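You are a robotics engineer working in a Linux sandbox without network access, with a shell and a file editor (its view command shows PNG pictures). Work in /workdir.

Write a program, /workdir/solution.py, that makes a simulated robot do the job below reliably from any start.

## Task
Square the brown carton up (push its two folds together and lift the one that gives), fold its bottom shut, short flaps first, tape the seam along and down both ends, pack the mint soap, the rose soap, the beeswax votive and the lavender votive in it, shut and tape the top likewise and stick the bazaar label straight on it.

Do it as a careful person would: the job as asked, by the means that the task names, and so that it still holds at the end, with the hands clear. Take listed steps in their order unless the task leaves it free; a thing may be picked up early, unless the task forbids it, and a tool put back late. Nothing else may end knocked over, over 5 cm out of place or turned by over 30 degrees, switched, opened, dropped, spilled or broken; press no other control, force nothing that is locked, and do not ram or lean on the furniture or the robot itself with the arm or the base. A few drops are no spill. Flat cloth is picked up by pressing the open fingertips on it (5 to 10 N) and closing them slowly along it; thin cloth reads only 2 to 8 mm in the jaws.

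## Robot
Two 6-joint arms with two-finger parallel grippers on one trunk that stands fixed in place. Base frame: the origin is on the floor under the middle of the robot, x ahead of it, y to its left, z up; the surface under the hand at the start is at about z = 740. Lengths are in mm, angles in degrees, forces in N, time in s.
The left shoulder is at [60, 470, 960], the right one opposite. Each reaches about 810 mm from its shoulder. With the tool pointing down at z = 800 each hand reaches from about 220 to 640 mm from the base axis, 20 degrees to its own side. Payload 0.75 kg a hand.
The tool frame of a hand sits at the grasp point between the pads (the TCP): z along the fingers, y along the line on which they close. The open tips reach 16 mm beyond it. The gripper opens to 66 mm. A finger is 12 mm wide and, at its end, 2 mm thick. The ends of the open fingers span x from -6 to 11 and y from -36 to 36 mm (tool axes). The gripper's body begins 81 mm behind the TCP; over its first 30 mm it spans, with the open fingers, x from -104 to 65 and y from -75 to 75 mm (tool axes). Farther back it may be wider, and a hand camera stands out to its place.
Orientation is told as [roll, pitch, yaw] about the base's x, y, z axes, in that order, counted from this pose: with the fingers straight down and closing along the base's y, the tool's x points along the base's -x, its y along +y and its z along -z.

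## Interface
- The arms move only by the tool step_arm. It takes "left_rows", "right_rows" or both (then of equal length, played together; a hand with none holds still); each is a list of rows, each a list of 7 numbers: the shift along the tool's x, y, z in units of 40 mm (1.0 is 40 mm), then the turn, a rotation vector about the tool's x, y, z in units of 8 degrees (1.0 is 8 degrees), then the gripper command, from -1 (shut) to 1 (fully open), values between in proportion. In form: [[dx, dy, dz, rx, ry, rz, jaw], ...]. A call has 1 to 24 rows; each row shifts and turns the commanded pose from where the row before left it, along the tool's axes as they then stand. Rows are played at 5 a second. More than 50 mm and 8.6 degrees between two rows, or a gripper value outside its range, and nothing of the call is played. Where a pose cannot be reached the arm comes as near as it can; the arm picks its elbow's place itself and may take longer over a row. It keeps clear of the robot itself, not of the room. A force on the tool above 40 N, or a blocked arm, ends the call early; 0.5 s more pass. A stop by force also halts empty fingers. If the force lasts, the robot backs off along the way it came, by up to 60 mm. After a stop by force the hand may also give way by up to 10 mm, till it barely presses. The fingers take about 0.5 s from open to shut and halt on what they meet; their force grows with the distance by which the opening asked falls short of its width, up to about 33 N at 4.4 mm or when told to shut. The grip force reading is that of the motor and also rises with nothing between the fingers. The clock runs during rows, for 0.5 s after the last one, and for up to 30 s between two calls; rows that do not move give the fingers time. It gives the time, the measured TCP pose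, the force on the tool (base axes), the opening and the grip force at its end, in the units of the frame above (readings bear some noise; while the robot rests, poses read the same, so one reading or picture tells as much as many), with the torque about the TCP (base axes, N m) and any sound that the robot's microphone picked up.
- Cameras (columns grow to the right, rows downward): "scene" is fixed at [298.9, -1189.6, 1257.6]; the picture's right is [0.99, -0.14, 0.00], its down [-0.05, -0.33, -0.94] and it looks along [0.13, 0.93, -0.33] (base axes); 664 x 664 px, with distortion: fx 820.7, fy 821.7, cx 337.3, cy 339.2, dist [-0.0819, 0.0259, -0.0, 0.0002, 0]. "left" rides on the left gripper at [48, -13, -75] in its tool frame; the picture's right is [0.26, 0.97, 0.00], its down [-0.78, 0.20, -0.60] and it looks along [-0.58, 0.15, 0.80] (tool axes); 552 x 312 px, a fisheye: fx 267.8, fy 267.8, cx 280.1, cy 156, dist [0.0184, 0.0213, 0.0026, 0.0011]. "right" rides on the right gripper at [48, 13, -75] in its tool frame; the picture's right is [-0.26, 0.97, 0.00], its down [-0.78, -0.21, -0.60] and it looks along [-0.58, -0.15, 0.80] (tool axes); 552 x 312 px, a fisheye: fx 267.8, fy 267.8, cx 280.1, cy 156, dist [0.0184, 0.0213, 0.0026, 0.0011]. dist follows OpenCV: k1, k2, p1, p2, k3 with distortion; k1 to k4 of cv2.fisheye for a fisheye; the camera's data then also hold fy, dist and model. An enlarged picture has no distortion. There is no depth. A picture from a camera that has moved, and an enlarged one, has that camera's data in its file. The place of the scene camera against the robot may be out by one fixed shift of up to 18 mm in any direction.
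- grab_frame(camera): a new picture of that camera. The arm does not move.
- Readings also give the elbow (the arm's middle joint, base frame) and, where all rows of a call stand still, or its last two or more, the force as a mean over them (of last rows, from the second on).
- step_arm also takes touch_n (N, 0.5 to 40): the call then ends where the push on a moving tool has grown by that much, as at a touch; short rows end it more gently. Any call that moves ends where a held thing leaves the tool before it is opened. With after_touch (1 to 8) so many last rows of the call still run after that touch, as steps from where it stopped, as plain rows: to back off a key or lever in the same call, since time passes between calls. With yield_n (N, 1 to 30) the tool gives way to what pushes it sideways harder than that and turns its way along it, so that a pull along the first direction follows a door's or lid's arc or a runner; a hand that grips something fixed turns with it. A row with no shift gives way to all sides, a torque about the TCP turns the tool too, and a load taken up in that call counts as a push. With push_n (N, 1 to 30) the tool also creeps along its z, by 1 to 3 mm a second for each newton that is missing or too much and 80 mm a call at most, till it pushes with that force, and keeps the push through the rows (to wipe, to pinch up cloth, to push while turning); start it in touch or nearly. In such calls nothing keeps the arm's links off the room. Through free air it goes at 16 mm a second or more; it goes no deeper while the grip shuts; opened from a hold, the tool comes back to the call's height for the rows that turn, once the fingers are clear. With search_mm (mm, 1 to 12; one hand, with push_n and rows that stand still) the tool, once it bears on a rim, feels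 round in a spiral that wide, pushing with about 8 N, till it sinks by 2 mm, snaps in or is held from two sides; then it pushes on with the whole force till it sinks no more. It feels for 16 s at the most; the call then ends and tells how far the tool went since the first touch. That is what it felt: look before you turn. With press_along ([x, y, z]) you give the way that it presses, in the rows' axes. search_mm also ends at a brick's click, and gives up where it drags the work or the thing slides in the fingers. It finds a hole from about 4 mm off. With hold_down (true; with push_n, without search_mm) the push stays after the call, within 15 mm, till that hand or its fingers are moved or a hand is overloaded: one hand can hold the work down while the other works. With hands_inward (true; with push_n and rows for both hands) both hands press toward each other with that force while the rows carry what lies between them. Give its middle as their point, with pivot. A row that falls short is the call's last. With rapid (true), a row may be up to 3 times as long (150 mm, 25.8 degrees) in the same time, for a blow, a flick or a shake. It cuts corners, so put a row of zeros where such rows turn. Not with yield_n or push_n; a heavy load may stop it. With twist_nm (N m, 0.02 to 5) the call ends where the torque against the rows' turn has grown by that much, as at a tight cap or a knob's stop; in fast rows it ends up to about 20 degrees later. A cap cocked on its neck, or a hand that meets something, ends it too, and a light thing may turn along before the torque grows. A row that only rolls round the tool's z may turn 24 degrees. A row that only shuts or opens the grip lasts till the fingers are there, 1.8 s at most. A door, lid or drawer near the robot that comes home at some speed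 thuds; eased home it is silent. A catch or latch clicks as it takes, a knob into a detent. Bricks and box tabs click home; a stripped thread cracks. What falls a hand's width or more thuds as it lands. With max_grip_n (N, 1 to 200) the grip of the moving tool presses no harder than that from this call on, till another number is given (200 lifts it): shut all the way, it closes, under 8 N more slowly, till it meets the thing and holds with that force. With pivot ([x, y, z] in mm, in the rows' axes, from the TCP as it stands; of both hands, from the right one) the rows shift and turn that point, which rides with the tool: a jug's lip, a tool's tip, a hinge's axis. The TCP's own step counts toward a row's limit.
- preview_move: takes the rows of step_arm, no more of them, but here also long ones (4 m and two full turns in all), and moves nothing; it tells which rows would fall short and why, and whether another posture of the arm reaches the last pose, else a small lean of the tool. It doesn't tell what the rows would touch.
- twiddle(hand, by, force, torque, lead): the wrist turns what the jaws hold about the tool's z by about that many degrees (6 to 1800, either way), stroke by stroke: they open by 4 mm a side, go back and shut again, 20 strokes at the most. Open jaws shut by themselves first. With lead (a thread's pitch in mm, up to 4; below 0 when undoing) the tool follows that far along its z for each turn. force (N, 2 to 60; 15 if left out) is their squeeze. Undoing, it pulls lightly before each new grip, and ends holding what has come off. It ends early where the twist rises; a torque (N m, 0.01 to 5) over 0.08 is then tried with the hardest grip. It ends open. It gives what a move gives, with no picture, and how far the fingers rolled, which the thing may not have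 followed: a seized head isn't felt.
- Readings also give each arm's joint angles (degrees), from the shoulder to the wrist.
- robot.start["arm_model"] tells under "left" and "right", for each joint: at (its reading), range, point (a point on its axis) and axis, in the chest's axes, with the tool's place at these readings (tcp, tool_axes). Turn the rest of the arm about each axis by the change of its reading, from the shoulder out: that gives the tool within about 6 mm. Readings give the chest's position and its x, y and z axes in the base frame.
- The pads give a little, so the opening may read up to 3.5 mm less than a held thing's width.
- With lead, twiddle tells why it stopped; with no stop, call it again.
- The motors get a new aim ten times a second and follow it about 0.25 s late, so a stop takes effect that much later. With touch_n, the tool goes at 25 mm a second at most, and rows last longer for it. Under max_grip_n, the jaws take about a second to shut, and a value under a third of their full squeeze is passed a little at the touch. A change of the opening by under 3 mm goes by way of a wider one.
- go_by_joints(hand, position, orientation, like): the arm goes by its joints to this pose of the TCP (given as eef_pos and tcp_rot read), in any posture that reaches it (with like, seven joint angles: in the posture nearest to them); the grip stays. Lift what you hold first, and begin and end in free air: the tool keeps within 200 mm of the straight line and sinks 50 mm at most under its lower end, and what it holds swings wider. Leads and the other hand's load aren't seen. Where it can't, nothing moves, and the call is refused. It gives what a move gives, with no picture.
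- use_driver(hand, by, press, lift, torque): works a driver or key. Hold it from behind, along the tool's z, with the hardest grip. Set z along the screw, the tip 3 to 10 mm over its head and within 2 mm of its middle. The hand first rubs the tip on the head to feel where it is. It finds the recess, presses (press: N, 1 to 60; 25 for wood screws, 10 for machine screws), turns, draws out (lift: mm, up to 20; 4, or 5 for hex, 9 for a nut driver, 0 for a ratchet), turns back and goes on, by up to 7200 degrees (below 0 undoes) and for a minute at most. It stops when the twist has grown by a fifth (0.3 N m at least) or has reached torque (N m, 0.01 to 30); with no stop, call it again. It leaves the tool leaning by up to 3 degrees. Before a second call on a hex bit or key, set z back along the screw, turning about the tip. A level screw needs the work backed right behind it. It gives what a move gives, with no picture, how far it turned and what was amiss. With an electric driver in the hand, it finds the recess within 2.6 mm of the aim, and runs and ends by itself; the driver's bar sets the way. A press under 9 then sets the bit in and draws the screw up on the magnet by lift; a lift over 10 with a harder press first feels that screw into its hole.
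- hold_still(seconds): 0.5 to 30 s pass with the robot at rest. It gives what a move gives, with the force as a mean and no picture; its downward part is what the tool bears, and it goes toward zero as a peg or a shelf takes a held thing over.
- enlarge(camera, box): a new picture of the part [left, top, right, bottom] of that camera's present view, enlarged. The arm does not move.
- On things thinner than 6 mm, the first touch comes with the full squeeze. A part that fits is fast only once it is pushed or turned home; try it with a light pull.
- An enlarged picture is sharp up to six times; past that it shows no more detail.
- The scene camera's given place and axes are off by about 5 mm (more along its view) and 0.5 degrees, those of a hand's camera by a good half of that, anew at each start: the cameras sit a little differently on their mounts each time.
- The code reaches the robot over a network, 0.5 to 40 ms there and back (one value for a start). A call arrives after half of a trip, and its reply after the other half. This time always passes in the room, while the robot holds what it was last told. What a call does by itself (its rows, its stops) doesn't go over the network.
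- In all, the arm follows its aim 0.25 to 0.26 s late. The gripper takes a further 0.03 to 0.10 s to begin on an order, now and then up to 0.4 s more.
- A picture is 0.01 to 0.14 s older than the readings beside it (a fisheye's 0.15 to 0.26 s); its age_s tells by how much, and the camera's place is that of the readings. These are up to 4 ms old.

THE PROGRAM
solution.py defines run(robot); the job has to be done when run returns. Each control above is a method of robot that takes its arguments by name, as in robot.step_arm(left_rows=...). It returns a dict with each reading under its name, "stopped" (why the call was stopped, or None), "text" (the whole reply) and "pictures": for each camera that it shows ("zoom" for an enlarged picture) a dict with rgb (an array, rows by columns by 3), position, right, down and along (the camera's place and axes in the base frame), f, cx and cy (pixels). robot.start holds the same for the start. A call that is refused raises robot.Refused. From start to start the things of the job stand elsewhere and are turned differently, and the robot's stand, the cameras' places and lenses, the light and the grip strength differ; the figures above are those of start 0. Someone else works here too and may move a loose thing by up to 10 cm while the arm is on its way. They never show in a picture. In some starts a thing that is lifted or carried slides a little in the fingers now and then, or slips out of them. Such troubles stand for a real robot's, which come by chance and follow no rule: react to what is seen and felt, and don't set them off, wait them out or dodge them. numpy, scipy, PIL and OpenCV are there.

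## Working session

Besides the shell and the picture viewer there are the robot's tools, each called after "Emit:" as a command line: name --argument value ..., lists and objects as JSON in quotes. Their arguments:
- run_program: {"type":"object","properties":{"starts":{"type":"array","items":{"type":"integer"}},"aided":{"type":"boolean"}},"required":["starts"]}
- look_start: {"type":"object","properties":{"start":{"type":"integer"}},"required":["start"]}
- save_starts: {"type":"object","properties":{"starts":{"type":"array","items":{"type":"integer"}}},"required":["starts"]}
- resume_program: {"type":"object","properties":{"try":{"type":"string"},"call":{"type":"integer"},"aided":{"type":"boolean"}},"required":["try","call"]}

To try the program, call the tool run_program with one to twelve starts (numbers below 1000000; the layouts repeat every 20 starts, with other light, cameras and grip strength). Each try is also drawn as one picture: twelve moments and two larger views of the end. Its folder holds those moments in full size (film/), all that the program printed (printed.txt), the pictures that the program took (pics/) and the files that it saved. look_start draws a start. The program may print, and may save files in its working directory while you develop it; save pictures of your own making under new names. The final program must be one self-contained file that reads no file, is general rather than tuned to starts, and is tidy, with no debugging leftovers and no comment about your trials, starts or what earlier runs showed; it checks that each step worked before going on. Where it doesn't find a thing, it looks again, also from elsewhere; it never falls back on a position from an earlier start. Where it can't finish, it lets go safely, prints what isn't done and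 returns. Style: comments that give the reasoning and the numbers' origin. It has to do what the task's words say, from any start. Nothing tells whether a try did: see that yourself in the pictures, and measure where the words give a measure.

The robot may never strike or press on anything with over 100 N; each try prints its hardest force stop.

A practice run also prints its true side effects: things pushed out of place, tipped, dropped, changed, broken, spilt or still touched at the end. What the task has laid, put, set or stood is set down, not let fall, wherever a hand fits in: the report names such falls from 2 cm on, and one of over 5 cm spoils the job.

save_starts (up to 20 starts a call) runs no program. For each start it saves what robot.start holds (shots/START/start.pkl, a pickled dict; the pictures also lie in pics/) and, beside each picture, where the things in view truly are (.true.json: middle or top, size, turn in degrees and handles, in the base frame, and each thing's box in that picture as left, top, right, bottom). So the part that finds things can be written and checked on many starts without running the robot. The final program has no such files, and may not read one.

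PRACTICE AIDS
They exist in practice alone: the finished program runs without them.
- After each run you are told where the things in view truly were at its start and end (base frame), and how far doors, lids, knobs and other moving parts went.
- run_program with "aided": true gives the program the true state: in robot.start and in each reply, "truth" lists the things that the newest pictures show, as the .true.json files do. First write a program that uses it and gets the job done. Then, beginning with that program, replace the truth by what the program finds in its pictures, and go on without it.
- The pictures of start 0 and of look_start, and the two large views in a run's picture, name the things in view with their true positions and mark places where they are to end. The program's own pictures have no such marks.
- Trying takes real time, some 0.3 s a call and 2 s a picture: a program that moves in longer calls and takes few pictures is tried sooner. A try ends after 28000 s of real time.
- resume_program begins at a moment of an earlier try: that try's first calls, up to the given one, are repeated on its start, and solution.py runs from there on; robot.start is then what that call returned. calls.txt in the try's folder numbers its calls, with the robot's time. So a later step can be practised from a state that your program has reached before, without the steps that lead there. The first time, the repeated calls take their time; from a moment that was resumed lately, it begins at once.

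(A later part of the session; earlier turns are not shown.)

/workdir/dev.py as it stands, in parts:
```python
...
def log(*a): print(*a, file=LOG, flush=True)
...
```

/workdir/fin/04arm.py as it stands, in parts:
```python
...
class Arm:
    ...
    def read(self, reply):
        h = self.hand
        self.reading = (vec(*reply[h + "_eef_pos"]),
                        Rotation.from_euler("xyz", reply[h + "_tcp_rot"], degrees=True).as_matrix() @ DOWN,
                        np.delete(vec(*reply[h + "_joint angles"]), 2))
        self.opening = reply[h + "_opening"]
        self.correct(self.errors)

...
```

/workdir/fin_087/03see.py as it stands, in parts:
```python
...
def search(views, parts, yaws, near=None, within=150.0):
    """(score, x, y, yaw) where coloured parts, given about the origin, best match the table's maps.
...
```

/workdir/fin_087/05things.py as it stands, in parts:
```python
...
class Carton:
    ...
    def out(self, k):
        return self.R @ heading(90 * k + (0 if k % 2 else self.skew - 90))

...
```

```bash
cd /workdir && cat fin/13job.py fin/09flaps.py
```

```text
# ---------------------------------------------------------------- the job

class Job(Labeller):
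    def steps(self):
        """The job's steps in their order. Each begins from what is seen, and so may be begun again."""
        return [("look the table over", self.survey),
                ("square the carton", self.square),
                ("stand it on end", self.stand_up),
                ("fold the bottom's short flaps", self.fold_short_flaps),
                ("shut and tape the bottom", self.seal),
                ("turn the carton over", self.turn_over),
                ("spread the top's long flaps", self.spread),
                *((f"pack the {name}", lambda name=name: self.pack(name)) for name in SLOTS),
                ("fold the top's short flaps", self.fold_short_flaps),
                ("shut and tape the top", self.seal),
                ("lay the label on", self.lay_label),
                ("rub the label down", self.rub_label),
                ("draw the hands back", lambda: self.park(*SIDE))]

    def turn_over(self):
        for _ in range(3):
            if self.carton.folds[5] > 45:
                return
            self.centre()
            self.carry(True)
        raise Trouble("the carton is not turned over")

    def let_go(self):
        """Lifts the hands off what they touch, sets down what they hold, and draws them back."""
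        for hand, arm in reversed(self.arms.items()):      # the gun's tape tears while the left hand still presses
            if not self.parked(hand):
                arm.restart(*arm.neutral())
                self.move(hand, Row(arm.p + Z * np.clip(TABLE_Z + 330 - arm.p[2], 0, 110)), may_stop=True)
        if self.held:
            self.put_aside()
        elif self.gun_place is not None and "tape gun" not in self.places:
            self.put_gun()
        self.park(*SIDE)

    def look_again(self):
        """Finds the carton and the loose things as a mishap has left them."""
        if self.carton and self.carton.stands:
            self.see_carton({}, {1: 46, 3: 46})
        for name, place in list(self.places.items()):
            if len(place) == 3 and "unknown" not in self.room and not (name in GOODS and self.over_carton(place) and self.see_packed(name, place)):
                self.find(name)

    def attempt(self, step):
        """Does a step, and after a mishap begins it again, twice at the most."""
        for again in (True, True, False):
            try:
                return step()
            except Trouble:
                if not again:
                    raise
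                self.let_go()
                self.look_again()


def run(robot):
    job = Job(robot)
    steps = job.steps()
    try:
        while steps:
            job.attempt(steps[0][1])
            steps.pop(0)
    except Trouble as trouble:
        print(f"Stopped, because {trouble}. Not done: {'; '.join(what for what, _ in steps)}.")
        try:
            job.let_go()
        except Trouble as trouble:
            print(f"The hands stay where they are, because {trouble}.")
    else:
        print("The carton is packed, taped and labelled" + "".join(f", but {flaw}" for flaw in job.flaws) + ".")


# ---------------------------------------------------------------- folding the flaps

# A fingertip's path as (inward, up) from the crease of a flap that is half over, with a lean that clears the crease.
PRESSING = [(62, 50, 74), (62, 34, 66), (60, 18, 58), (58, 4, 52)]
# Two fingertips press the bent long flaps down along their arcs: (above the seam, opening, force).
SHUTTING = [(100, OPEN, 0), (52, OPEN, 0), (32, OPEN, 6), (18, 52, 13), (6, 42, 20), (2, 40, 26)]
END_LOOKS = ("right", SEAM, 55), ("right", 90, 40), ("right", 40, 30)


def gathering(c, k, along, R, inward):
    """A fingertip's way to push a long flap that leans outward in by so much, and back; that takes under 3 N."""
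    outside = 52 * sind(c.folds[k]) / cosd(c.folds[k])
    marks = (outside - 35, 100, 0), (outside - 30, 52, 0), (outside - 4, 52, 0), (inward, 50, 3), (inward, 50, 3), (-25, 55, 0), (-35, 105, 0)
    return [tip_row(c.by_hinge(k, far, up, along), R, SHUT, -c.out(k) * force) for far, up, force in marks]


def pointing(az, direction, roll):
    """Tool axes that are rolled about the level line at az, and then swung to point along direction."""
    axis = np.cross(heading(az), direction)
    return from_rotvec(axis / max(norm(axis), 1e-9) * math.degrees(math.asin(min(1, norm(axis))))) @ aim(az, 90, roll)


def clamping(hand, swing, centre, yaw, roll, lean, gap=0.0, force=10.0):
    """A shut fingertip on the middle of an end wall, pressing toward the other hand; unless level, it is swung aside."""
    az = yaw + 180 * (hand == "left")
    R = pointing(az, aim(az - swing * (lean < 90), lean)[:, 2], roll)
    return tip_row(centre - heading(az) * (LONG / 2 + BOARD + gap), R, SHUT, heading(az) * force)


class Folder(Opener):
    """Folds the flaps of the standing carton, and shifts it or turns it over."""

    def edge_plan(self, hand, k, last):
        """A finger's way to lie nearly level on a flap's top edge and push it to the fold last; an inward one goes on down.

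        The hand comes at a slant if its reach asks for that.
        """
        c, options = self.carton, []
        first, ahead = min(c.folds[k], 40), -c.out(k) * np.sign(last)
        force = 10 if k % 2 else 7      # what buckles a flap that wide, and half as much again
        # The finger's lower edge has to slope against the drag, which friction alone does not manage.
        slopes = (16, 9, 2) if last > 0 else (12, 9)
        for along, yaw, slope, roll in product((0, -15, 15), range(-60, 61, 10), slopes, (0, 180)):
            def mark(tip, lean, push=0):
                return tip_row(tip, aim(azimuth(ahead) + yaw, lean, roll), SHUT, -Z * push)

            def on_edge(fold, lift, push=0):
                # The finger's lower edge begins 6 below its tip, and lies level at a lean of 72.
                beyond = np.interp(fold, (first, max(first, 15) + 0.1, 41), (16, 22, 10)) if last > 0 else 18
                tip = (c.on_flap(k, fold, FLAP, along) + turn(Z, yaw) @ ahead * beyond / cosd(yaw)
                       + Z * (6 + beyond * sind(slope) + lift))
                return mark(tip, 72 + slope * cosd(yaw), push)
            way = [on_edge(first, 35), on_edge(first, 9)]
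            way += [on_edge(fold, 0, force) for fold in np.linspace(first, last, int(abs(last - first) / 10) + 2)]
            if last > 0:
                aside = along + 10 * np.tan(math.radians(yaw))
                down = [(c.by_hinge(k, inward, up, aside), lean) for inward, up, lean in PRESSING]
                way += [mark(*each, force + more) for each, more in zip(down, (0, 0, 2, 4))]
                way += [way[-1], *(mark(*each) for each in down[-2::-1]), mark(down[0][0] + Z * 55, down[0][1])]
            else:
                way += [way[-1], *(on_edge(last * share, 0) for share in (0.8, 0.6)), on_edge(last * 0.6, 65)]
            options.append((way, -abs(along) / 10 - abs(yaw) / 5 - abs(slope - slopes[0]) * (2 if first < -8 else 0.5)))
        return self.choose(hand, options, SHUT, (f"carton flap {k}",), 10)

    def bend(self, hand, k, last=40):
        """Bends a flap by its top edge; it springs half way back.

        Pushed from the side, the light carton would slide or shear; pressed from above, the table holds it.
        """
        arm, plan = self.arms[hand], self.edge_plan(hand, k, last)
        if plan is None or plan.worth < -18 or norm((self.carton.p - self.spot)[:2]) > 60:
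            self.carry(False)
            plan = self.edge_plan(hand, k, last)
        self.park(*set(SIDE) - {hand})
        way = self.begin(plan, "bend a flap")
        self.move(hand, way[1])
        self.settle(hand)
        off = arm.at[2] - way[2].p[2] if self.feel(hand, -Z, 18, step=2, lag=2) else 0.0
        # The height that was felt holds for as long as the finger lies on the edge.
        rows = [row._replace(p=row.p + Z * off * (row.R @ Z @ way[0].R @ Z > 0.9999)) for row in way[2:]]
        if self.move(hand, *rows, speed=35, may_stop=True):
            self.move(hand, Row(arm.p + Z * 40), way[-1])
        self.park("left")

    def crease_short(self, k):
        """Squeezes a bent short flap against its own wall. It springs back by 45 %, and so comes to lie level."""
        c, options = self.carton, []
        az, first, r = azimuth(c.out(k)), c.folds[k], 43
        marks = [(r * sind(first) - 3, 80, OPEN), (r * sind(first) - 3, r * cosd(first) + 12, OPEN)]
        marks += [(r * sind(fold), r * cosd(fold) + 2, OPEN) for fold in np.linspace(first, 110, 5)]
        marks += [(33, -28, 45), (21, -37, 26), (9, -40, 10)]      # the inner fingertip, and the opening
        for roll, side, along in product((90, -90), (0, -10, 10), (0, -12, 12)):
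            R = aim(az, 0, roll) @ turn(Y, side)
            options.append(([tip_row(c.by_hinge(k, inward - jaw / 2, up, along), R, jaw) for inward, up, jaw in marks],
                            -abs(side) / 10 - abs(along) / 10))
        way = self.begin(self.choose("right", options, OPEN, (f"carton flap {k}", "carton wall")), "crease a short flap")
        self.move("right", *way[1:], STAY, STAY, speed=70)
        self.move("right", *way[-2:-6:-1], Row(way[0].p + Z * 5), speed=70)

    def fold_short_flaps(self):
        for k in (0, 2):
            for _ in range(6):
                fold = self.carton.folds[k]
                if fold > 84:      # any higher, and the long flaps jam on it
                    break
                if fold < 38:      # any steeper, and the fingertip would push the carton along the table
                    if k and self.carton.yaw % 360 > SEAM + 6:      # the right wrist could not follow
                        self.centre()
                    self.bend("right" if k else "left", k)
                    self.see_carton({k: 45}, {k: 20}, {})
                else:
                    self.crease_short(k)
                    self.see_carton({k: 92}, {k: 68}, {k: 150}, {k: 92, 2 - k: 92}, {})
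            if self.carton.folds[k] <= 84:
                raise Trouble("a short flap does not stay down")

    def gather(self):
        """Both hands push the spread long flaps upright against each other."""
        for inward in (16, 26, 34):
            c, pairs = self.carton, []
            if min(c.folds[[1, 3]]) > -9:
                return
            self.park(*SIDE)
            for along in (20, 40):
                options = [(gathering(c, 1, -along, aim(c.yaw - 90 + yaw, lean, roll), inward), -abs(yaw) / 5 - abs(lean - 60) / 2)
                           for yaw, lean, roll in product((0, -15, 15, 30), (52, 60, 68), (0, 180))]
                right = self.choose("right", options, SHUT, ("carton",))
                options = [(gathering(c, 3, along, aim(c.yaw + 90 + yaw, lean, roll), inward), -yaw / 3 - abs(lean - 60) / 2 - along / 10)
                           for yaw, lean, roll in product(range(25, 70, 10), (52, 60, 68), (0, 180))]
                left = self.choose("left", options, SHUT, ("carton",))
                pairs += [(left, right)] * bool(left and right)
            self.in_step(pairs, "push the long flaps upright")
            self.park("left")
            self.see_carton({1: 5, 3: 5}, {1: 15, 3: -15}, {1: -15, 3: 15})

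    def bend_long_flaps(self):
        """Bends both long flaps till they stay so far over that two fingertips can press them down together."""
        self.gather()
        for k, hand in ((3, "left"), (1, "right")):
            for _ in range(3):
                if self.carton.folds[k] < 40:
                    self.bend(hand, k)
                    self.see_carton({k: 46}, {k: 20}, {})

    def in_step(self, pairs, what):
        """Plays the best pair of the two hands' plans."""
        plans = max(pairs, key=lambda pair: pair[0].worth + pair[1].worth, default=[None])
        self.together({hand: self.begin(plan, what)[1:] for hand, plan in zip(SIDE, plans)}, speed=35)

    def shut_long_flaps(self):
        """Shuts both long flaps; the left hand stays to hold them down, with a fingertip on either side of the seam."""
        for _ in range(3):
            self.bend_long_flaps()
            if min(self.carton.folds[[1, 3]]) > 33:
                self.centre()
                c = self.carton
                options = [([tip_row(c.top + c.out(0) * 50 + Z * up, aim(c.yaw + 180 - yaw, lean, roll), jaw, -Z * force)
                             for up, jaw, force in SHUTTING], -abs(yaw - 10) / 3 - abs(lean - 55) / 3 + roll / 90)
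                           for yaw, lean, roll in product((0, 10, 20), (45, 55, 65), (0, 180))]
                way = self.begin(self.choose("left", options, OPEN, ("carton",), other=self.other("left")), "shut the long flaps")
                self.move("left", *way[1:], STAY, speed=30)
                if min(self.see_carton({1: 90, 3: 90}, {1: 90, 3: 55}, {1: 55, 3: 90}, looks=END_LOOKS).folds[[1, 3]]) > 78:
                    return
                self.let_up("left")
                self.park("left")
                self.see_carton({1: 46, 3: 46})
        raise Trouble("the long flaps could not be shut")

    def let_up(self, *hands):
        for hand in hands:
            if self.arms[hand].push.any():
                self.move(hand, Row(push=NIL), Row(self.arms[hand].p + Z * 70), speed=80)

    def clamp_plans(self, ways, over):
        """Both hands' plans, the best pair of those that ways(hand, sense, swing, lean, roll) gives for either sense."""
        # The right wrist cannot point along the seam, and the left one has to keep off the robot's stand.
        slants = {"left": [(0, 72), (15, 72), (30, 72)] + [(40, 58)] * (not over), "right": [(33, 60)]}
        pairs = [[self.choose(hand, [(ways(hand, sense, *slant, roll), -slant[0] / 2)
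                                     for slant, roll in product(slants[hand], range(-180, 180, 30))],
                              SHUT, ("carton",), 30 if over else 10) for hand in SIDE] for sense in (1, -1)[:1 + over]]
        pairs, what = [pair for pair in pairs if all(pair)], "turn the carton over" if over else "shift the carton"
        if not pairs:
            raise Trouble(f"no way is found to {what}")
        self.park(*SIDE)
        return {plan.hand: self.begin(plan, what) for plan in max(pairs, key=lambda pair: min(plan.worth for plan in pair))}

    def carry(self, over):
        """Takes the carton between two fingertips and slides it to the spot; with over, turns it over on the way."""
        c = self.carton
        grasp = level(c.p, c.p[2] - 34 if over else c.p[2] + 5)      # by its centre of mass
        goal = level(self.spot, TABLE_Z + c.top[2] - grasp[2] + 1 if over else grasp[2])

        def way(hand, sense, swing, lean, roll):
            end = roll + 180 * sense * SIDE[hand] * over
            marks = [(grasp + Z * 60, c.yaw, roll, lean, 35, 0), (grasp, c.yaw, roll, lean, 25, 0),
                     (grasp, c.yaw, roll, lean, 0, 0), (grasp, c.yaw, roll, lean, 0, 10 if over else 6)]
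            if over:      # in the air, the tips point at each other and roll as one
                marks += [(grasp + Z * 50, c.yaw, roll, lean)] + [(vec(415, -170, 945), 95, each, 90) for each in np.linspace(roll, end, 7)]
                marks += [(goal + Z * 50, SEAM, end, lean)]
            marks += [(goal, SEAM, end, lean, 0, 10 if over else 6), (goal, SEAM, end, lean, 0, 0),
                      (goal, SEAM, end, lean, 25, 0), (goal + Z * 80, SEAM, end, lean, 35, 0)]
            return [clamping(hand, swing, *mark) for mark in marks]

        ways = self.clamp_plans(way, over)
        self.together({hand: each[1:] for hand, each in ways.items()})
        folds = np.roll(c.folds, 4) if over else c.folds
        self.note_carton(Carton.standing(*goal[:2], SEAM, 180 - c.skew if over else c.skew, *folds))
        self.park("left")
        self.see_carton(*[{}, dict(enumerate(c.folds))][:1 + over])

    def centre(self):
        """Brings the carton back to where the gun reaches both of its ends."""
        for _ in range(4):
            off = self.carton.p - self.spot
            if abs(off[0]) < 16 and abs(off[1]) < 22 and abs(wrap(self.carton.yaw - SEAM)) < 6:
                return
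            self.carry(False)
        raise Trouble("the carton could not be brought to its spot")
```

```bash
cd /workdir && for s in 11 16 1; do echo "== $s"; tail -n 22 runs/088_start$s/log.txt | cut -c1-190; done; ls runs/088_start11 | head -40
```

```text
== 11
  [565] take lavender votive
   [575] left set the lavender votive down: gap 29 worth 9 az -105 lean 28
  [587] take lavender votive
   [597] right set the lavender votive down: gap 5 worth 1 az -163 lean 26
    [613] see_packed True 0
   [618] see [ 406. -192.  133.   94.    2.  -22.   -0.  -23.] 0.79 240
[618] t=1201 pack the lavender votive [ 18.7  38.2 -28.4] yaw -96 tilt 6
  [619] bend left 0
   [644] see [ 382. -161.  133.   92.   46.  -22.    1.  -22.] 0.79 289
  [644] crease_short 0
   [655] see [ 378. -159.  133.   92.   82.  -23.   -0.  -22.] 0.85 266
  [655] crease_short 0
   [665] see [ 378. -158.  132.   92.   91.  -23.   -0.  -22.] 0.85 278
  [665] bend right 2
   [682] see [ 405. -187.  132.   93.   87.  -23.   42.  -22.] 0.8 263
  [682] crease_short 2
   [693] see [ 410. -192.  132.   93.   88.  -23.   76.  -22.] 0.82 286
  [693] crease_short 2
   [704] see [ 412. -195.  132.   93.   86.  -23.   79.  -21.] 0.84 291
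  [704] crease_short 2
   [717] see [ 416. -199.  132.   93.   87.  -23.   82.  -21.] 0.84 281
[717] CAP fold the top's short flaps crease_short
== 16
  [673] take lavender votive
   [683] left set the lavender votive down: gap 29 worth 9 az -105 lean 28
  [697] take lavender votive
   [707] right set the lavender votive down: gap 6 worth 3 az -162 lean 26
    [725] see_packed True 0
   [730] see [ 399. -194.  133.   93.    4.  -24.    0.  -29.] 0.79 269
[730] t=1488 pack the lavender votive [ 19.4  37.  -28.4] yaw -79 tilt 7
  [731] bend left 0
   [756] see [ 370. -162.  133.   92.   45.  -24.    1.  -30.] 0.81 326
  [756] crease_short 0
   [767] see [ 368. -160.  133.   92.   80.  -24.    1.  -27.] 0.84 297
  [767] crease_short 0
   [778] see [ 366. -160.  133.   92.   87.  -24.    1.  -28.] 0.81 280
  [778] bend right 2
   [794] see [ 396. -194.  132.   92.   83.  -24.   40.  -29.] 0.82 284
  [794] crease_short 2
   [804] see [ 401. -197.  133.   93.   84.  -24.   76.  -28.] 0.85 281
  [804] crease_short 2
   [813] see [ 405. -200.  133.   93.   84.  -24.   80.  -28.] 0.85 288
  [813] crease_short 2
   [823] see [ 408. -204.  134.   93.   84.  -24.   83.  -30.] 0.85 284
[823] CAP fold the top's short flaps crease_short
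== 1
  [818] take lavender votive
   [827] right set the lavender votive down: gap 4 worth 0 az -163 lean 26
    [844] see_packed True 0
   [849] see [ 408. -190.  132.   93.   -1.  -21.    0.  -27.] 0.78 250
[849] t=1624 pack the lavender votive [ 22.4  37.1 -28.4] yaw -19 tilt 6
  [850] bend left 0
   [872] see [ 380. -161.  132.   92.   46.  -22.    0.  -27.] 0.81 301
  [872] crease_short 0
   [882] see [ 374. -155.  132.   92.   76.  -23.   -0.  -27.] 0.82 261
  [882] crease_short 0
   [893] see [ 369. -150.  132.   92.   77.  -22.    0.  -27.] 0.85 297
  [893] crease_short 0
   [904] see [ 366. -147.  132.   93.   81.  -22.   -0.  -27.] 0.82 262
  [904] crease_short 0
   [915] see [ 362. -142.  132.   93.   82.  -23.    0.  -27.] 0.78 260
  [915] crease_short 0
   [926] see [ 361. -141.  131.   93.   90.  -23.   -1.  -26.] 0.72 231
  [926] bend right 2
  [926] carry False
   [944] see [ 401. -198.  133.   92.   89.  -22.    0.  -28.] 0.81 262
   [963] see [ 420. -229.  133.   93.   87.  -22.   44.  -27.] 0.75 231
[963] CAP fold the top's short flaps crease_short
calls.txt
ck_145_1.txt
ck_156_2.txt
ck_254_3.txt
ck_417_4.txt
ck_43_0.txt
ck_440_5.txt
ck_458_6.txt
ck_483_7.txt
ck_537_8.txt
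ck_565_9.txt
ck_619_10.txt
film
film.png
log.txt
pics
printed.txt
rec.pkl
s417_bottom.jpg
s619_votive.jpg
s718_cap.jpg
solution.py
tape.pkl
views.pkl
```

```bash
cd /workdir && cat fin/07goods.py fin/11pack.py
```

```text
# ---------------------------------------------------------------- moving the goods

SEAM = 133.0      # the seam's azimuth at which the right wrist gets the gun over both ends of the carton
PACKING_LEANS = 26, 30      # steeper, the hand does not reach the carton's floor; flatter, it meets the rim
HANDOVER = vec(335, 65, TABLE_Z)      # beside the carton, where both hands reach well
SCATTER = (0, -8, 7), (8, 0, -7), (0, 8, -7), (-8, 0, 7)      # how far off in x, y and yaw a good may land
# The hand's lean forward and sideways, its azimuth against the thing's yaw, and how far past the middle it grips.
Grip = namedtuple("Grip", "lean side turn beyond")


def is_soap(name):
    return "soap" in name


def holding(name, place, grip, rise=0.0):
    """The tool's pose as it grips a good at a place: across a soap's width, or round a votive's upper half."""
    R = turn(Z, place[2] + grip.turn) @ turn(X, grip.side) @ aim(0, grip.lean)
    return Row(level(place, TABLE_Z + (24 if is_soap(name) else 30) + rise) + heading(place[2] + grip.turn) * grip.beyond, R)


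def footprint(boxes):
    """Points round the edges of boxes, seen from above."""
    ring = np.array([a + (b - a) * t for a, b in zip(SQUARE, np.roll(SQUARE, -1, 0)) for t in np.arange(0, 1, 0.1)])
    return np.vstack([box.p + (np.clip(ring / norm(ring)[:, None] if box.round else ring, -1, 1) * box.half[:2]) @ box.R.T[:2]
                      for box in boxes])


def apart(points, boxes):
    """The least level distance from each of the points to the upright boxes."""
    return np.min([box_gaps(box._replace(half=box.half + Z * 1000), points) for box in boxes], 0)


class Mover(Finder):
    """Picks the goods up and sets them down."""

    def __init__(self, robot):
        super().__init__(robot)
        self.held = None      # the good in the fingers, with its hand and its grip

    def grip_plan(self, hand, name, leans, odd=False, place=None):
        """(plan, grip) for taking a good with that hand, or (None, None) if the hand finds no room.

        Odd grips lean sideways, go off a soap's middle and open the jaws less, to get by other things.
        """
        options, jaw = {}, 59 if odd else OPEN
        turns, beyond = ((90, -90), (0, -16, 16)) if is_soap(name) else (range(-180, 180, 10 if odd else 15), (0,))
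        for grip in product(leans, range(-30, 31, 10) if odd else (0,), turns, beyond if odd else (0,)):
            row = holding(name, self.places[name] if place is None else place, grip := Grip(*grip))
            if norm(row.p - row.R[:, 2] * HAND - shoulder(hand)) < UPPER + FORE:
                way = [Row(row.p - row.R[:, 2] * 35 + Z * 40, row.R, jaw), row, Row(row.p + Z * 60, row.R)]
                options[grip] = way, -abs(grip.lean - 26) / 6 - abs(grip.side) / 4 - abs(grip.beyond) / 8
        plan = self.choose(hand, options.values(), jaw, (name,), 12)
        if plan is None or plan.gap < (-4 if odd else 3) or plan.worth < -25:
            return None, None
        return plan, next(grip for grip, (way, _) in options.items() if way is plan.way)

    def grip_plans(self, name):
        """The hands' ways to take a good: the plain ones, best first, and then the odd ones."""
        for leans, odd in ((15, 28, 40), False), (range(0, 65, 8), True):
            found = [pair for hand in SIDE if (pair := self.grip_plan(hand, name, leans, odd))[0]]
            yield from sorted(found, key=lambda pair: -pair[0].worth)

    def take(self, name, plan, grip):
        """Grips a good and lifts it. Tells whether it is held; if not, its place is known anew."""
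        hand, arm = plan.hand, self.arms[plan.hand]
        self.park(*set(SIDE) - {hand})
        above = self.begin(plan, f"grip the {name}")[0]
        if self.find(name, [self.look(hand)]) > 15 or norm(arm.p - above.p) > 1:
            return False
        row = holding(name, self.places[name], grip)
        row = Row(row.p, row.R if is_soap(name) else above.R)
        if not self.move(hand, Row(row.p - row.R[:, 2] * 20 + Z * 15, row.R), row, speed=80, may_stop=True):
            self.move(hand, Row(jaw=SHUT), STAY, STAY, max_grip_n=20)
            arm.load = np.array([[*(row.R.T @ (level(self.places[name], TABLE_Z + 15) - row.p)), 42 if is_soap(name) else 31]])
            # The goods are 46 and 48 across: less as the pads give, more if held aslant.
            if 40 < arm.opening < 56 and not self.move(hand, Row(row.p + Z * 60), speed=100, may_stop=True):
                self.forget(name)
                self.held = name, hand, grip
                return True
        arm.load = NO_LOAD
        self.move(hand, Row(jaw=OPEN), STAY, Row(above.p))
        self.find(name)
        return False

    def put(self, name, plan):
        """Sets the held good down at the end of the plan's way and draws the hand back along it."""
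        arm = self.arms[plan.hand]
        *over, down = self.begin(plan, f"set the {name} down")
        self.move(plan.hand, *over[1:], Row(down.p + Z * 8), speed=80)
        self.feel(plan.hand, -Z, 24, lag=2)
        self.move(plan.hand, Row(jaw=arm.opening + 11), STAY, STAY)
        arm.load, self.held = NO_LOAD, None
        self.move(plan.hand, *over[::-1], speed=90)

    def put_aside(self):
        """Sets the held good on a free spot; one that has slipped out is noted as being below the hand."""
        name, hand, grip = self.held
        arm = self.arms[hand]
        place = level(arm.at, 0)
        if arm.opening > 40:
            plan, place = self.setting_plan(hand, name, grip._replace(side=0), [block(self.spot, SEAM, (LONG, WIDE, 1))], False)
            self.put(name, plan)
        arm.load, self.held = NO_LOAD, None
        self.note(name, place)

    def free_spots(self, hand, name, kept_free):
        """Places on the table in that hand's reach, best first: those with room, near where the hands pass things."""
        spots = (CELLS + Z * TABLE_Z)[::4, ::4].reshape(-1, 3)
        things = [box for other, boxes in self.room.items() for box in boxes if other not in ("table", name)]
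        things += at_place([block((-150, -17, TABLE_Z), 0, (200, 120, 1))], self.places["tape gun"])      # the hand's room
        room = np.minimum(apart(spots, things) - 45, apart(spots, kept_free) - 30)
        good = ((room > 0) & (norm((spots - shoulder(hand))[:, :2]) < 630)
                & (spots[:, 0] > self.edges[0] + 42) & (spots[:, 1] < self.edges[1] - 42))
        return spots[good][np.argsort((norm(spots - HANDOVER) / 6 - np.minimum(room, 30))[good])]

    def setting_plan(self, hand, name, grip, kept_free, for_packing):
        """(plan, place) for setting a good down outside those boxes, or (None, None)."""
        for spot in self.free_spots(hand, name, kept_free)[:60]:
            options = []
            for az in range(-180, 180, 15):
                place = vec(*spot[:2], az - grip.turn)
                askew = abs(wrap(az - 60, 180)) * is_soap(name)      # from the way the right hand points there
                if apart(footprint(at_place(GOODS[name].solid, place)), kept_free).min() > 3:
                    options.append(([holding(name, place, grip, 60), holding(name, place, grip)], -askew / 4, place))
            plan = self.choose(hand, [option[:2] for option in options], 58, (name,), 10)
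            if plan and plan.gap > 4:
                place = next(place for way, _, place in options if way is plan.way)
                if not for_packing or all(self.grip_plan("right", name, PACKING_LEANS, place=place + off)[0] for off in SCATTER):
                    return plan, place
        return None, None

    def moving_plans(self, name, kept_free, for_packing):
        for plan, grip in self.grip_plans(name):
            # Held aslant, a good turns square to the pads.
            setting, place = self.setting_plan(plan.hand, name, grip._replace(side=0), kept_free, for_packing)
            if setting:
                return plan, grip, setting, place
        return None

    def relocate(self, name, kept_free, for_packing=False):
        """Sets a good down outside those boxes, and if so asked where the right hand can take it for packing."""
        for _ in range(4):
            plans = self.moving_plans(name, kept_free, for_packing)
            if plans is None:
                return False
            plan, grip, setting, place = plans
            if self.take(name, plan, grip):
                self.put(name, setting)
                self.note(name, place)
                self.find(name, [self.look(plan.hand)])
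                return True
        raise Trouble(f"the {name} could not be taken")

    def clear_away(self, name, kept_free, for_packing=False):
        """Relocates a good; where the hands find no room for that, its neighbours go first."""
        others = [other for other in GOODS if other != name and len(self.places[other]) == 3]
        others.sort(key=lambda other: norm((self.places[other] - self.places[name])[:2]))
        while not self.relocate(name, kept_free, for_packing):
            if not others:
                raise Trouble(f"no way is found to move the {name}")
            wanted = [block(self.places[name], 0, (150, 150, 1), True)] + [block(HANDOVER, 0, (110, 110, 1), True)] * for_packing
            self.relocate(others.pop(0), kept_free + wanted)

    def in_the_way(self, boxes, plans=()):
        """The goods that stand in those boxes or would be brushed by a hand that follows one of the plans."""
        gaps = [self.room.gaps(plan.hand, plan.qs, self.arms[plan.hand].balls(SHUT)) for plan in plans]
        return [name for name in GOODS if name in self.places
                and (apart(footprint(self.room[name]), boxes).min() < 0 or any(each[name].min() < 3 for each in gaps))]


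# ---------------------------------------------------------------- packing

FLOOR = 2 * BOARD      # the carton's floor over the table
FLARE = -18.0          # the gripper's bracket needs the long flaps to lean out by this much
# Places (along, across) from the carton's middle. They leave a finger's room between the goods,
# and keep them clear of the short flaps as those are creased.
SLOTS = {"mint soap": (37, 30), "rose soap": (-37, -30), "beeswax votive": (-25, 43), "lavender votive": (25, -43)}


def spreading(c, k, along, R, jaw, r):
    """The fingertips' way to bend a long flap outward, r from its crease, which resists with up to 450 N mm."""
    way = [tip_row(c.by_hinge(k, 22, up, along), R, jaw, NIL) for up in (110, r)]
    for fold, moment in (0, 0), (-8, 200), (-20, 290), (-35, 380), (-50, 450), (-50, 450), (-32, 150), (-15, 0):
        fold = min(fold, c.folds[k] - moment / 16)      # a flap that is bent already is a spring of 16 N mm a degree
        normal = c.out(k) * cosd(fold) + Z * sind(fold)
        way.append(tip_row(c.on_flap(k, fold, r, along) - normal * 5, R, jaw, normal * moment / r))
    return way + [tip_row(c.by_hinge(k, 8, up, along), R, jaw, NIL) for up in (60, 110)]


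class Packer(Taper):
    """Spreads the upright carton's long flaps and fills it."""

    def pull_apart(self):
        """Both hands bend the long flaps outward against each other."""
        c, pairs = self.carton, []
        self.park(*SIDE)
        for along in (25, 45, 65):
            # The left fingertip pulls between the two right ones, so that the light carton cannot spin away.
            options = [(spreading(c, 1, -along, aim(c.yaw + 90, lean, roll), OPEN, 60), 0) for lean, roll in product((-7, 0, 10), (0, 180))]
            right = self.choose("right", options, OPEN, ("carton flap 1",), 15)
            if right:
                points, radii = arm_balls("right", right.qs[3], self.right.balls(OPEN))
                axes = [aim(*way) for way in product(range(0, 360, 20), (10, 25, 40, 50), (0, 90, -90, 180))]
                options = [(spreading(c, 3, along, R, SHUT, 50), -along / 10) for R in axes if R[:, 2] @ c.out(3) > -0.12]
                left = self.choose("left", options, SHUT, ("carton flap 3",), 15, (points[0], radii))
                pairs += [(left, right)] * bool(left)
        self.in_step(pairs, "spread the long flaps")
        self.park("left")

    def spread(self):
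        """Bends the long flaps outward. The left arm is too soft for that, so the far one is finished by its edge."""
        for k in (1, 1, 1, 3, 3, 3):
            if self.carton.folds[k] > FLARE:
                self.centre()
                if k == 1:
                    self.pull_apart()
                else:
                    self.bend("right", k, -56)
                self.see_carton({k: -25}, {k: -10}, {1: -25, 3: -25})
        if max(self.carton.folds[[1, 3]]) > FLARE + 6:
            raise Trouble("the long flaps do not stay spread")
        self.centre()

    def packing_plan(self, name, grip):
        """The right hand's way into the carton, pointing across it and a little toward the nearest corner."""
        c, (along, across), options = self.carton, SLOTS[name], []
        spot = c.p + c.out(0) * along + c.out(3) * across
        for yaw in (6, 12, 18, 26) if is_soap(name) else (5, 15, 25, 35):
            place = vec(*spot[:2], c.yaw - 90 * np.sign(across) + yaw * np.sign(along * across) - grip.turn)
            options.append(([holding(name, place, grip, 180), holding(name, place, grip, FLOOR)], -yaw / 10, place))
        load, self.right.load = self.right.load, NO_LOAD      # the good itself is meant to come close
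        plan = self.choose("right", [option[:2] for option in options], 57, ("table",))
        self.right.load = load
        return plan, plan and next(place for way, _, place in options if way is plan.way)

    def over_carton(self, place):
        return self.carton is not None and self.carton.folds[5] > 45 and norm((place - self.carton.p)[:2]) < LONG * 0.7

    def see_packed(self, name, place):
        """Tells whether a good shows in the carton near that place."""
        for toward in (None, self.carton.yaw, self.carton.yaw - 90):
            view = self.look("right") if toward is None else self.look_at("right", level(place, TABLE_Z), 330, toward, 12)
            found = fit(lambda x: seen_parts([view], {**self.places, name: np.r_[x, FLOOR]}, [name], self.carton.boxes()),
                        place, (15, 15, 15), (16, 10, 6, 4, 3))
            if sound(found):
                self.note(name, np.r_[found.x, FLOOR])
                return True
        return False

    def pack(self, name):
        no_use = [block(self.carton.p, self.carton.yaw, (LONG + 30, WIDE + 70, 1))]
        for _ in range(7):
            if len(self.places[name]) > 3:      # it stands on the carton's floor
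                self.see_carton()
                return
            plan, grip = self.grip_plan("right", name, PACKING_LEANS)
            if plan is None:
                no_use.append(block(self.places[name], 0, (1, 1, 1)))
                self.clear_away(name, no_use, True)
            elif self.take(name, plan, grip):
                plan, place = self.packing_plan(name, grip)
                self.put(name, plan)
                self.note(name, place)
                if not self.see_packed(name, place):
                    self.find(name)
        raise Trouble(f"the {name} could not be packed")
```

```bash
cd /workdir && cat > /tmp/g1.py <<'E'
import sys,re
for run in sys.argv[1:]:
    import glob
    for d in sorted(glob.glob(f'/workdir/runs/{run}_start*'),key=lambda d:int(d.split('start')[1])):
        L=open(d+'/log.txt').read().split('\n'); out=[]
        for i,l in enumerate(L):
            m=re.search(r'(crease_short|bend \w+) ([02])$',l.strip())
            if m:
                k=int(m.group(2))
                for l2 in L[i+1:i+8]:
                    if ' see [' in l2:
                        v=[float(x) for x in l2.split('see [')[1].split(']')[0].split()]
                        if 'carry' not in ''.join(L[i+1:L.index(l2)]) or v[4+k]>10:
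                            out.append(f"{m.group(1)[0]}{k}:{v[4+k]:.0f}"); break
            if 'carry True' in l: out.append('|')
        print(d.split('/')[-1],' '.join(out))
E
python3 /tmp/g1.py 087 088; diff <(cat fin_087/09flaps.py) fin/09flaps.py; grep -n "SLOTS =" fin_087/*.py
```

```text
087_start0 b0:32 b0:45 c0:104 b2:46 c2:92 | b0:47 c0:82 c0:83 c0:91 b2:44 c2:90
087_start1 b0:34 b0:47 c0:100 b2:46 c2:94 | b0:46 c0:82 c0:85 b2:43 c2:81 c2:84
087_start2 b0:35 b0:48 c0:101 b2:44 c2:93 | b0:44 c0:84 c0:85 b2:42 c2:89
087_start4 b0:38 b0:46 c0:107 b2:49 c2:95 | b0:47 c0:92 b2:42 c2:89
087_start5 b0:32 b0:48 c0:103 b2:45 c2:94 | b0:38 c0:90 b2:42 c2:90
087_start7 b0:22 b0:51 c0:85 b2:47 c2:116 | b0:39 c0:87 b2:45 c2:92
087_start9 b0:33 b0:21 b0:19 c0:52 c0:95 b2:46 c2:93
087_start12 b0:39 c0:98 b2:45 c2:93 | b0:47 c0:80 c0:88 b2:42 c2:88
087_start14 b0:37 b0:50 c0:98 b2:43 c2:95 | b0:45 c0:88 b2:42 c2:84
087_start18 b0:19 b0:54 c0:84 b2:47 c2:94 | b0:46 c0:89 b2:41 c2:90
088_start1 b0:32 b0:46 c0:92 b2:45 c2:94 | b0:46 c0:76 c0:77 c0:81 c0:82 c0:90 b2:44
088_start3 b0:39 c0:88 b2:44 c2:92 | b0:41 c0:86 b2:45 c2:89
088_start6 b0:40 c0:98 b2:45 c2:93 | b0:44 c0:90 b2:43 c2:89
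088_start7 b0:36 b0:50 c0:90 b2:46 c2:115 | b0:39 c0:78 c0:90 b2:45 c2:88
088_start8 b0:35 b0:47 c0:98 b2:44 c2:96 | b0:45 c0:79 c0:83 c0:90 b2:36 b2:46 c2:81 c2:93
088_start10 b0:9 b0:54 c0:104 b2:44 c2:54 c2:118 | b0:46 c0:78 c0:82 c0:85 b2:41 c2:90
088_start11 b0:24 b0:49 c0:102 b2:45 c2:93 | b0:46 c0:82 c0:91 b2:42 c2:76 c2:79 c2:82
088_start13 b0:36 b0:48 c0:57 c0:102 b2:46 c2:95 | b0:47 c0:85 b2:45 c2:86
088_start15 b0:25 b0:35 b0:47 c0:80 c0:86 b2:47 c2:94 | b0:45 c0:91 b2:42 c2:90
088_start16 b0:35 b0:50 c0:94 b2:45 c2:93 | b0:45 c0:80 c0:87 b2:40 c2:76 c2:80 c2:83
088_start17 b0:33 b0:48 c0:96 b2:45 c2:92 | b0:47 c0:80 c0:84 b2:44 c2:80 c2:86
088_start19 b0:36 b0:48 c0:62 c0:66 c0:105 b2:39 c2:114 | b0:46 c0:79 c0:83 c0:89 b2:44 c2:87
176,177c176,177
<     def clamp_plans(self, ways, what):
<         """Both hands' plans, the best pair of those that ways(hand, sense, swing, roll) gives for either sense."""
---
>     def clamp_plans(self, ways, over):
>         """Both hands' plans, the best pair of those that ways(hand, sense, swing, lean, roll) gives for either sense."""
179,183c179,183
<         swings = {"left": (0, 15, 30), "right": (33,)}
<         pairs = [[self.choose(hand, [(ways(hand, sense, swing, roll), -swing / 2)
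<                                      for swing, roll in product(swings[hand], range(-180, 180, 30))], SHUT, ("carton",), 30)
<                   for hand in SIDE] for sense in (1, -1)]
<         pairs = [pair for pair in pairs if all(pair)]
---
>         slants = {"left": [(0, 72), (15, 72), (30, 72)] + [(40, 58)] * (not over), "right": [(33, 60)]}
>         pairs = [[self.choose(hand, [(ways(hand, sense, *slant, roll), -slant[0] / 2)
>                                      for slant, roll in product(slants[hand], range(-180, 180, 30))],
>                               SHUT, ("carton",), 30 if over else 10) for hand in SIDE] for sense in (1, -1)[:1 + over]]
>         pairs, what = [pair for pair in pairs if all(pair)], "turn the carton over" if over else "shift the carton"
195,196c195,196
<         def way(hand, sense, swing, roll):
<             lean, end = 72 if hand == "left" else 60, roll + 180 * sense * SIDE[hand] * over
---
>         def way(hand, sense, swing, lean, roll):
>             end = roll + 180 * sense * SIDE[hand] * over
206c206
<         ways = self.clamp_plans(way, "turn the carton over" if over else "shift the carton")
---
>         ways = self.clamp_plans(way, over)
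fin_087/11pack.py:9:SLOTS = {"mint soap": (35, 30), "rose soap": (-35, -30), "beeswax votive": (-25, 43), "lavender votive": (25, -43)}
```

```bash
cd /workdir && for g in "mint soap" "rose soap" "beeswax votive" "lavender votive"; do echo $g; grep -h "t=[0-9]* pack the $g \[" runs/088_start*/log.txt runs/087_start*/log.txt | sed 's/.*pack the [a-z ]*//; s/  */ /g; s/ -*[0-9.]*\] yaw/]/; s/tilt //' | awk '{printf "%s; ", $0} END{print ""}'; done; grep -n "GOODS\b" -A8 fin/05things.py | head -60
```

```text
mint soap
[ 35.9 -29.8] -154 5; [ 38.6 -23.5] 26 5; [ 29.9 -27.5] 26 5; [ 181.3 -104.4] -159 0; [ 33.9 -21.7] 26 5; [ 31.3 -25.9] 25 5; [ 13.9 -292.4] 24 0; [ 38.1 -32.6] -154 5; [ 41.4 -29.6] -154 0; [ 30.7 -25.2] 25 5; [ 40.3 -32.9] 27 0; [ 41.7 -29.4] -155 0; [ 33.9 -21.6] 26 5; [ 220.1 -146.7] 34 0; [ 28.1 -42.9] -154 6; [ 29.7 -25.6] 26 5; [ 32.1 -23.3] -156 5; [ 33.5 -30.4] -155 0; [ 35. -24.] -154 5; [ 31.7 -21.9] 27 5; [ 34.9 -32.1] 27 5; 
rose soap
[ -93.3 -255.7] -97 0; [-32.6 26.8] 11 0; [-40.9 24.7] 26 0; [-34.2 17.1] -163 0; [-36.7 25.3] -161 0; [-39.8 17.] -148 6; [-30.3 25.2] -161 6; [-28.9 17.4] -153 5; [-34.4 21.5] -162 0; [-33.6 23.5] 26 5; [-35.1 25.3] 17 3; [-33.9 32.6] -163 7; [-34.7 22.7] 19 0; [-29.5 21.] -154 5; [-42. 18.5] 26 6; [-34.5 19.8] -162 21; [-34.5 31.5] -164 6; [-42.5 21.4] -163 0; [-27.2 30.2] 27 5; [ 195.5 -156.6] 35 0; [-31.8 15.] 13 2; 
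beeswax votive
[-19.2 -45.3] -108 6; [-19.5 -39.8] -51 7; [-24.8 -44.] 169 7; [-17.1 -43.6] -158 6; [-19. -43.] -87 7; [-21.8 -39.1] -36 6; [-21.1 -43.5] 169 7; [-18.5 -48.7] -43 7; [-20.2 -44.4] 119 7; [-22.2 -35.8] -16 6; [-21.1 -43.2] -7 7; [-20.5 -39.5] -19 7; [-20.2 -39.4] -159 7; [-19.9 -48.9] 0 7; [-27.5 -53.3] -74 6; [-23.2 -44.6] -117 7; [-24. -38.] 129 7; [-23.8 -34.9] 92 6; [-15.4 -36.4] -113 6; [-19.7 -40.3] 57 6; [-17.1 -45.8] -7 6; 
lavender votive
[ 22.4 37.1] -19 6; [ 26.5 44.1] 72 6; [ 18.7 38.2] -96 6; [ 24.7 42.1] 131 6; [ 23.1 44.3] 73 7; [ 19.4 37.] -79 7; [ 25.2 35.9] -132 7; [ 23.7 32.7] 31 6; [ 28.1 43.8] 103 7; [ 20.9 44.] 85 7; [ 19.7 36.4] 116 6; [ 26.3 42.8] 134 6; [ 24.9 46.3] -66 6; [ 19.6 32.1] -17 6; [ 13.4 27.2] -4 6; [ 19.5 37.1] 147 6; [ 21.1 46.1] 105 6; [ 15.2 40.4] 48 6; [ 26.3 47.3] -167 7; [ 13.4 27.2] 165 0; [ 23.5 32.] 105 6; 
110:GOODS = {"beeswax votive": votive("yellow"), "lavender votive": votive("violet"),
111-         "mint soap": soap("green"), "rose soap": soap("pink")}
112:KINDS = {"flat carton": Kind([("card", FLAT, [])], FLAT, 180), "tape gun": tape_gun(), "label": feeder(), **GOODS}
113-
114-
115-def at_place(boxes, place):
116-    """Boxes given about the origin, moved to a place: x, y, yaw and, unless it is on the table, a rise."""
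117-    return moved(boxes, level(place, sum(place[3:])), turn(Z, place[2]))
118-
119-
120-def seen_parts(views, places, names, walls=()):
```

```bash
cd /workdir && sed -n '/pack the mint\|spread/,$p' runs/088_start17/log.txt | head -0; awk '/take mint/{f=1} f' runs/088_start13/log.txt | head -40 | cut -c1-170; echo; awk '/^\[4[0-9][0-9]\]|^ *\[4[0-9][0-9]\]/{f=1} f' runs/088_start17/log.txt | grep -v " see \[" | head -50 | cut -c1-170
```

```text
  [530] take mint soap
   [538] left set the mint soap down: gap 23 worth 8 az 60 lean 28
  [551] take mint soap
  [558] take mint soap
  [567] take mint soap
  [579] take mint soap
[591] SKIP pack the mint soap take
[594] t=1170 pack the mint soap [ 181.3 -104.4  -39.4] yaw -159 tilt 0
  [594] take beeswax votive
   [602] left set the beeswax votive down: gap 29 worth 9 az -90 lean 28
  [613] take mint soap
  [616] take mint soap
   [624] left set the mint soap down: gap 23 worth -2 az -75 lean 28
  [639] take rose soap
   [645] left set the rose soap down: gap 16 worth 10 az -120 lean 15
  [656] take rose soap
   [666] right set the rose soap down: gap 6 worth 3 az -123 lean 26
    [680] see_packed True 0
   [685] see [ 397. -192.  129.   94.   -0.  -24.    0.  -24.] 0.77 220
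[685] t=1295 pack the rose soap [-34.2  17.1 -32.4] yaw -163 tilt 0
  [685] take beeswax votive
   [693] left set the beeswax votive down: gap 18 worth 9 az -105 lean 28
  [707] take beeswax votive
   [717] right set the beeswax votive down: gap 1 worth -12 az 14 lean 26
    [729] see_packed True 0
   [734] see [ 397. -192.  129.   94.   -0.  -24.    0.  -24.] 0.77 219
[734] t=1376 pack the beeswax votive [-17.1 -43.6 -28.4] yaw -158 tilt 6
  [734] take lavender votive
   [741] left set the lavender votive down: gap 17 worth 9 az -105 lean 28
  [756] take lavender votive
   [764] right set the lavender votive down: gap 6 worth 2 az -166 lean 26
    [781] see_packed True 0
   [786] see [ 397. -193.  129.   93.   -0.  -24.    2.  -19.] 0.77 217
[786] t=1460 pack the lavender votive [ 24.7  42.1 -28.4] yaw 131 tilt 6
  [787] bend left 0
   [814] see [ 372. -161.  129.   92.   47.  -25.    0.  -25.] 0.69 240
  [814] crease_short 0
   [824] see [ 371. -159.  130.   92.   85.  -24.    2.  -24.] 0.71 217
  [824] bend right 2
   [842] see [ 395. -190.  129.   93.   86.  -24.   45.  -19.] 0.78 230

  [409] carry False
[423] t=943 spread the top's long flaps | inside nan -48.0 tilt nan walls [87.4, 87.4, 92.6] bottom [89.9, 89.9, 90.2, 90.2] top [-0.0, -0.0, -16.5, -23.1]
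  [423] take mint soap
  [435] take lavender votive
   [441] left set the lavender votive down: gap 21 worth 9 az -150 lean 28
  [450] take beeswax votive
   [456] left set the beeswax votive down: gap 29 worth 9 az -180 lean 28
  [466] take rose soap
   [472] left set the rose soap down: gap 17 worth 10 az -120 lean 28
[482] trouble in pack the mint soap : no way is found to move the mint soap
  [505] take lavender votive
   [511] left set the lavender votive down: gap 29 worth 9 az -105 lean 28
  [521] take rose soap
   [529] left set the rose soap down: gap 17 worth 10 az -120 lean 28
  [542] take beeswax votive
   [550] left set the beeswax votive down: gap 29 worth 10 az -150 lean 28
[561] trouble in pack the mint soap : no way is found to move the mint soap
  [584] take lavender votive
   [591] left set the lavender votive down: gap 29 worth 9 az -90 lean 28
  [605] take rose soap
   [613] left set the rose soap down: gap 23 worth 10 az -120 lean 28
  [626] take beeswax votive
   [634] left set the beeswax votive down: gap 29 worth 10 az -150 lean 28
[645] trouble in pack the mint soap : no way is found to move the mint soap
[645] SKIP pack the mint soap no way is found to move the mint soap
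[649] t=1251 pack the mint soap [  13.9 -292.4  -39.4] yaw 24 tilt 0
  [649] take rose soap
   [657] left set the rose soap down: gap 21 worth 9 az -120 lean 28
  [671] take rose soap
   [681] right set the rose soap down: gap 7 worth 3 az -120 lean 26
    [695] see_packed True 0
[700] t=1325 pack the rose soap [-30.3  25.2 -32.4] yaw -161 tilt 6
  [700] take beeswax votive
   [709] left set the beeswax votive down: gap 29 worth 9 az -105 lean 28
  [720] take beeswax votive
   [730] right set the beeswax votive down: gap -1 worth -12 az 7 lean 26
    [743] see_packed True 0
[748] t=1403 pack the beeswax votive [-21.1 -43.5 -28.4] yaw 169 tilt 7
  [748] take lavender votive
   [755] right set the lavender votive down: gap 5 worth 0 az -165 lean 30
    [776] see_packed True 0
[781] t=1463 pack the lavender votive [ 25.2  35.9 -28.4] yaw -132 tilt 7
  [782] bend left 0
  [808] crease_short 0
  [816] crease_short 0
  [825] bend right 2
  [845] crease_short 2
  [855] crease_short 2
[868] t=1658 fold the top's short flaps | inside nan -49.0 tilt nan walls [87.4, 87.4, 92.6] bottom [89.7, 89.7, 90.0, 90.0] top [84.2, 88.2, -15.3, -23.0]
    [868] is_taped False 0
```

```bash
cd /workdir && cat /tmp/f5.py | head -20; cat /tmp/st.py; sed -n 85,112p fin/05things.py; sed -n 1,200p fin/04arm.py | grep -n "def \|^[A-Z_]* *=" 
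```

```text
from st import *
run,a,b=sys.argv[1],int(sys.argv[2]),int(sys.argv[3])
for n,name,k,r,o in trace(run,a,b):
    W=[t for t in r['truth'] if t['name']=='brown carton']
    print(n,[(h[0],len(k[h+'_rows'])) for h in SIDE if h+'_rows' in k],o['left'][0].round(),o['right'][0].round(),W and W[0]['centre'],r['stopped'],round(r['t'],1))
import sys; sys.path.insert(0,'/workdir')
from flib import *
import base64,zlib
def state(run,n,views=True):
    """Job with the state of checkpoint <= n"""
    n0,ck=max((int(os.path.basename(p).split('_')[1]),p) for p in glob.glob(f'/workdir/runs/{run}/ck_*') if int(os.path.basename(p).split('_')[1])<=n)
    return load(open(ck).read(),next(r for i,nm,k,r in list(records(run))[n0-1::-1] if 'left_eef_pos' in r))
def load(text,start):
    class Rb: pass
    Rb.start=start; s=Job(Rb)
    def full(kind,v):
        if kind=='Carton': c=Carton.__new__(Carton); c.__dict__.update(v); return c
        return globals()[kind](*v) if kind else v
    d,room,arms=pickle.loads(zlib.decompress(base64.b64decode(text)))
    s.__dict__.update({k:full(*v) for k,v in d.items()}); s.room.clear(); s.room.update({n:[full(*x) for x in bs] for n,bs in room.items()})
    for h,a in s.arms.items(): a.__dict__.update({k:full(*v) for k,v in arms[h].items()}); a.read(start)
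    return s
    ends = [block((0, y, 753), 0, (44, 20, 25)) for y in (-24.5, 24.5)]
    return Kind([(colour, ends, [block((0, 0, 753), 0, (47, 28, 27))])], [block((0, 0, 753), 0, (46, 70, 26))], 180)


def votive(colour):
    """48 across and 36 high, with a paper band below its top 10."""
    top, band = block((0, 0, 771), 0, (48, 48, 10), True), block((0, 0, 753), 0, (48, 48, 25), True)
    return Kind([(colour, [top], [band])], [block((0, 0, 758), 0, (48, 48, 36), True)], 0)


def tape_gun():
    """On its side; x runs along the handle to the roller."""
    handle, roll = block((-90.7, -17.3, 769), 0, (125.5, 22, 34)), block((36, 9, 768), 0, (107, 107, 50), True)
    nose = block((105, -35, 769), 0, (97, 55, 58))
    return Kind([("red", [handle], [roll, block((-15, -17, 760), 0, (30, 40, 50))]), ("tape", [roll], [handle, nose])],
                [handle, block((36, 9, 769), 0, (110, 110, 58), True), nose], 360)


def feeder():
    """x runs along the label, which stands out over the feeder's near edge."""
    label, case = block((0, 0, 815), 0, (114, 76, 0.6)), block((26, 0, 777), 0, (118, 120, 74))
    return Kind([("white", [label], []), ("black", [case], [label])], [label, case], 360)


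FLAT = Carton.lying(-185, 0, 0, 2.0).boxes()      # the folded board keeps its walls 2 degrees apart
GOODS = {"beeswax votive": votive("yellow"), "lavender votive": votive("violet"),
         "mint soap": soap("green"), "rose soap": soap("pink")}
KINDS = {"flat carton": Kind([("card", FLAT, [])], FLAT, 180), "tape gun": tape_gun(), "label": feeder(), **GOODS}
6:DEAD_BAND = vec(0.14, 0.62, 0.4, 0.2, 0.22, 0.2)      # how far a joint trails its command
7:SAG = vec(0, -0.8, -0.42, 0, 0, 0)                    # what the arm's own weight adds to that
8:STIFF = vec(72, 330, 280, 40, 80, 20)                 # N m a radian
11:NO_LOAD = np.zeros((0, 4))      # a load is a list of balls in the tool's frame
15:STAY = Row()
19:def tip_row(tip, R, jaw=None, push=None):
27:    def of(cls, x):
30:    def true_pose(self, hand, p, R, q):
38:    def __init__(self, hand, reply):
45:    def read(self, reply):
53:    def correct(self, errors):
59:    def tip(self):
63:    def busy(self):
66:    def pose(self, q):
70:    def posture(self, p, R, like):
73:    def command(self, q, lead=0.0):
76:    def present(self):
81:    def neutral(self):
85:    def restart(self, p, R):
92:    def resync(self, share=1.0):
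102:    def balls(self, jaw=None):
105:    def filled(self, way):
112:    def glide(self, start, goal, jaw, speed):
122:    def steps(self, rows):
138:    def encode(self, steps):
149:    def played(self, steps, commands, stop, short):
159:    def __init__(self, robot):
164:    def call(self, name, **arguments):
175:    def play(self, rows, may_stop=False, **options):
195:    def together(self, ways, speed=60.0, **options):
```

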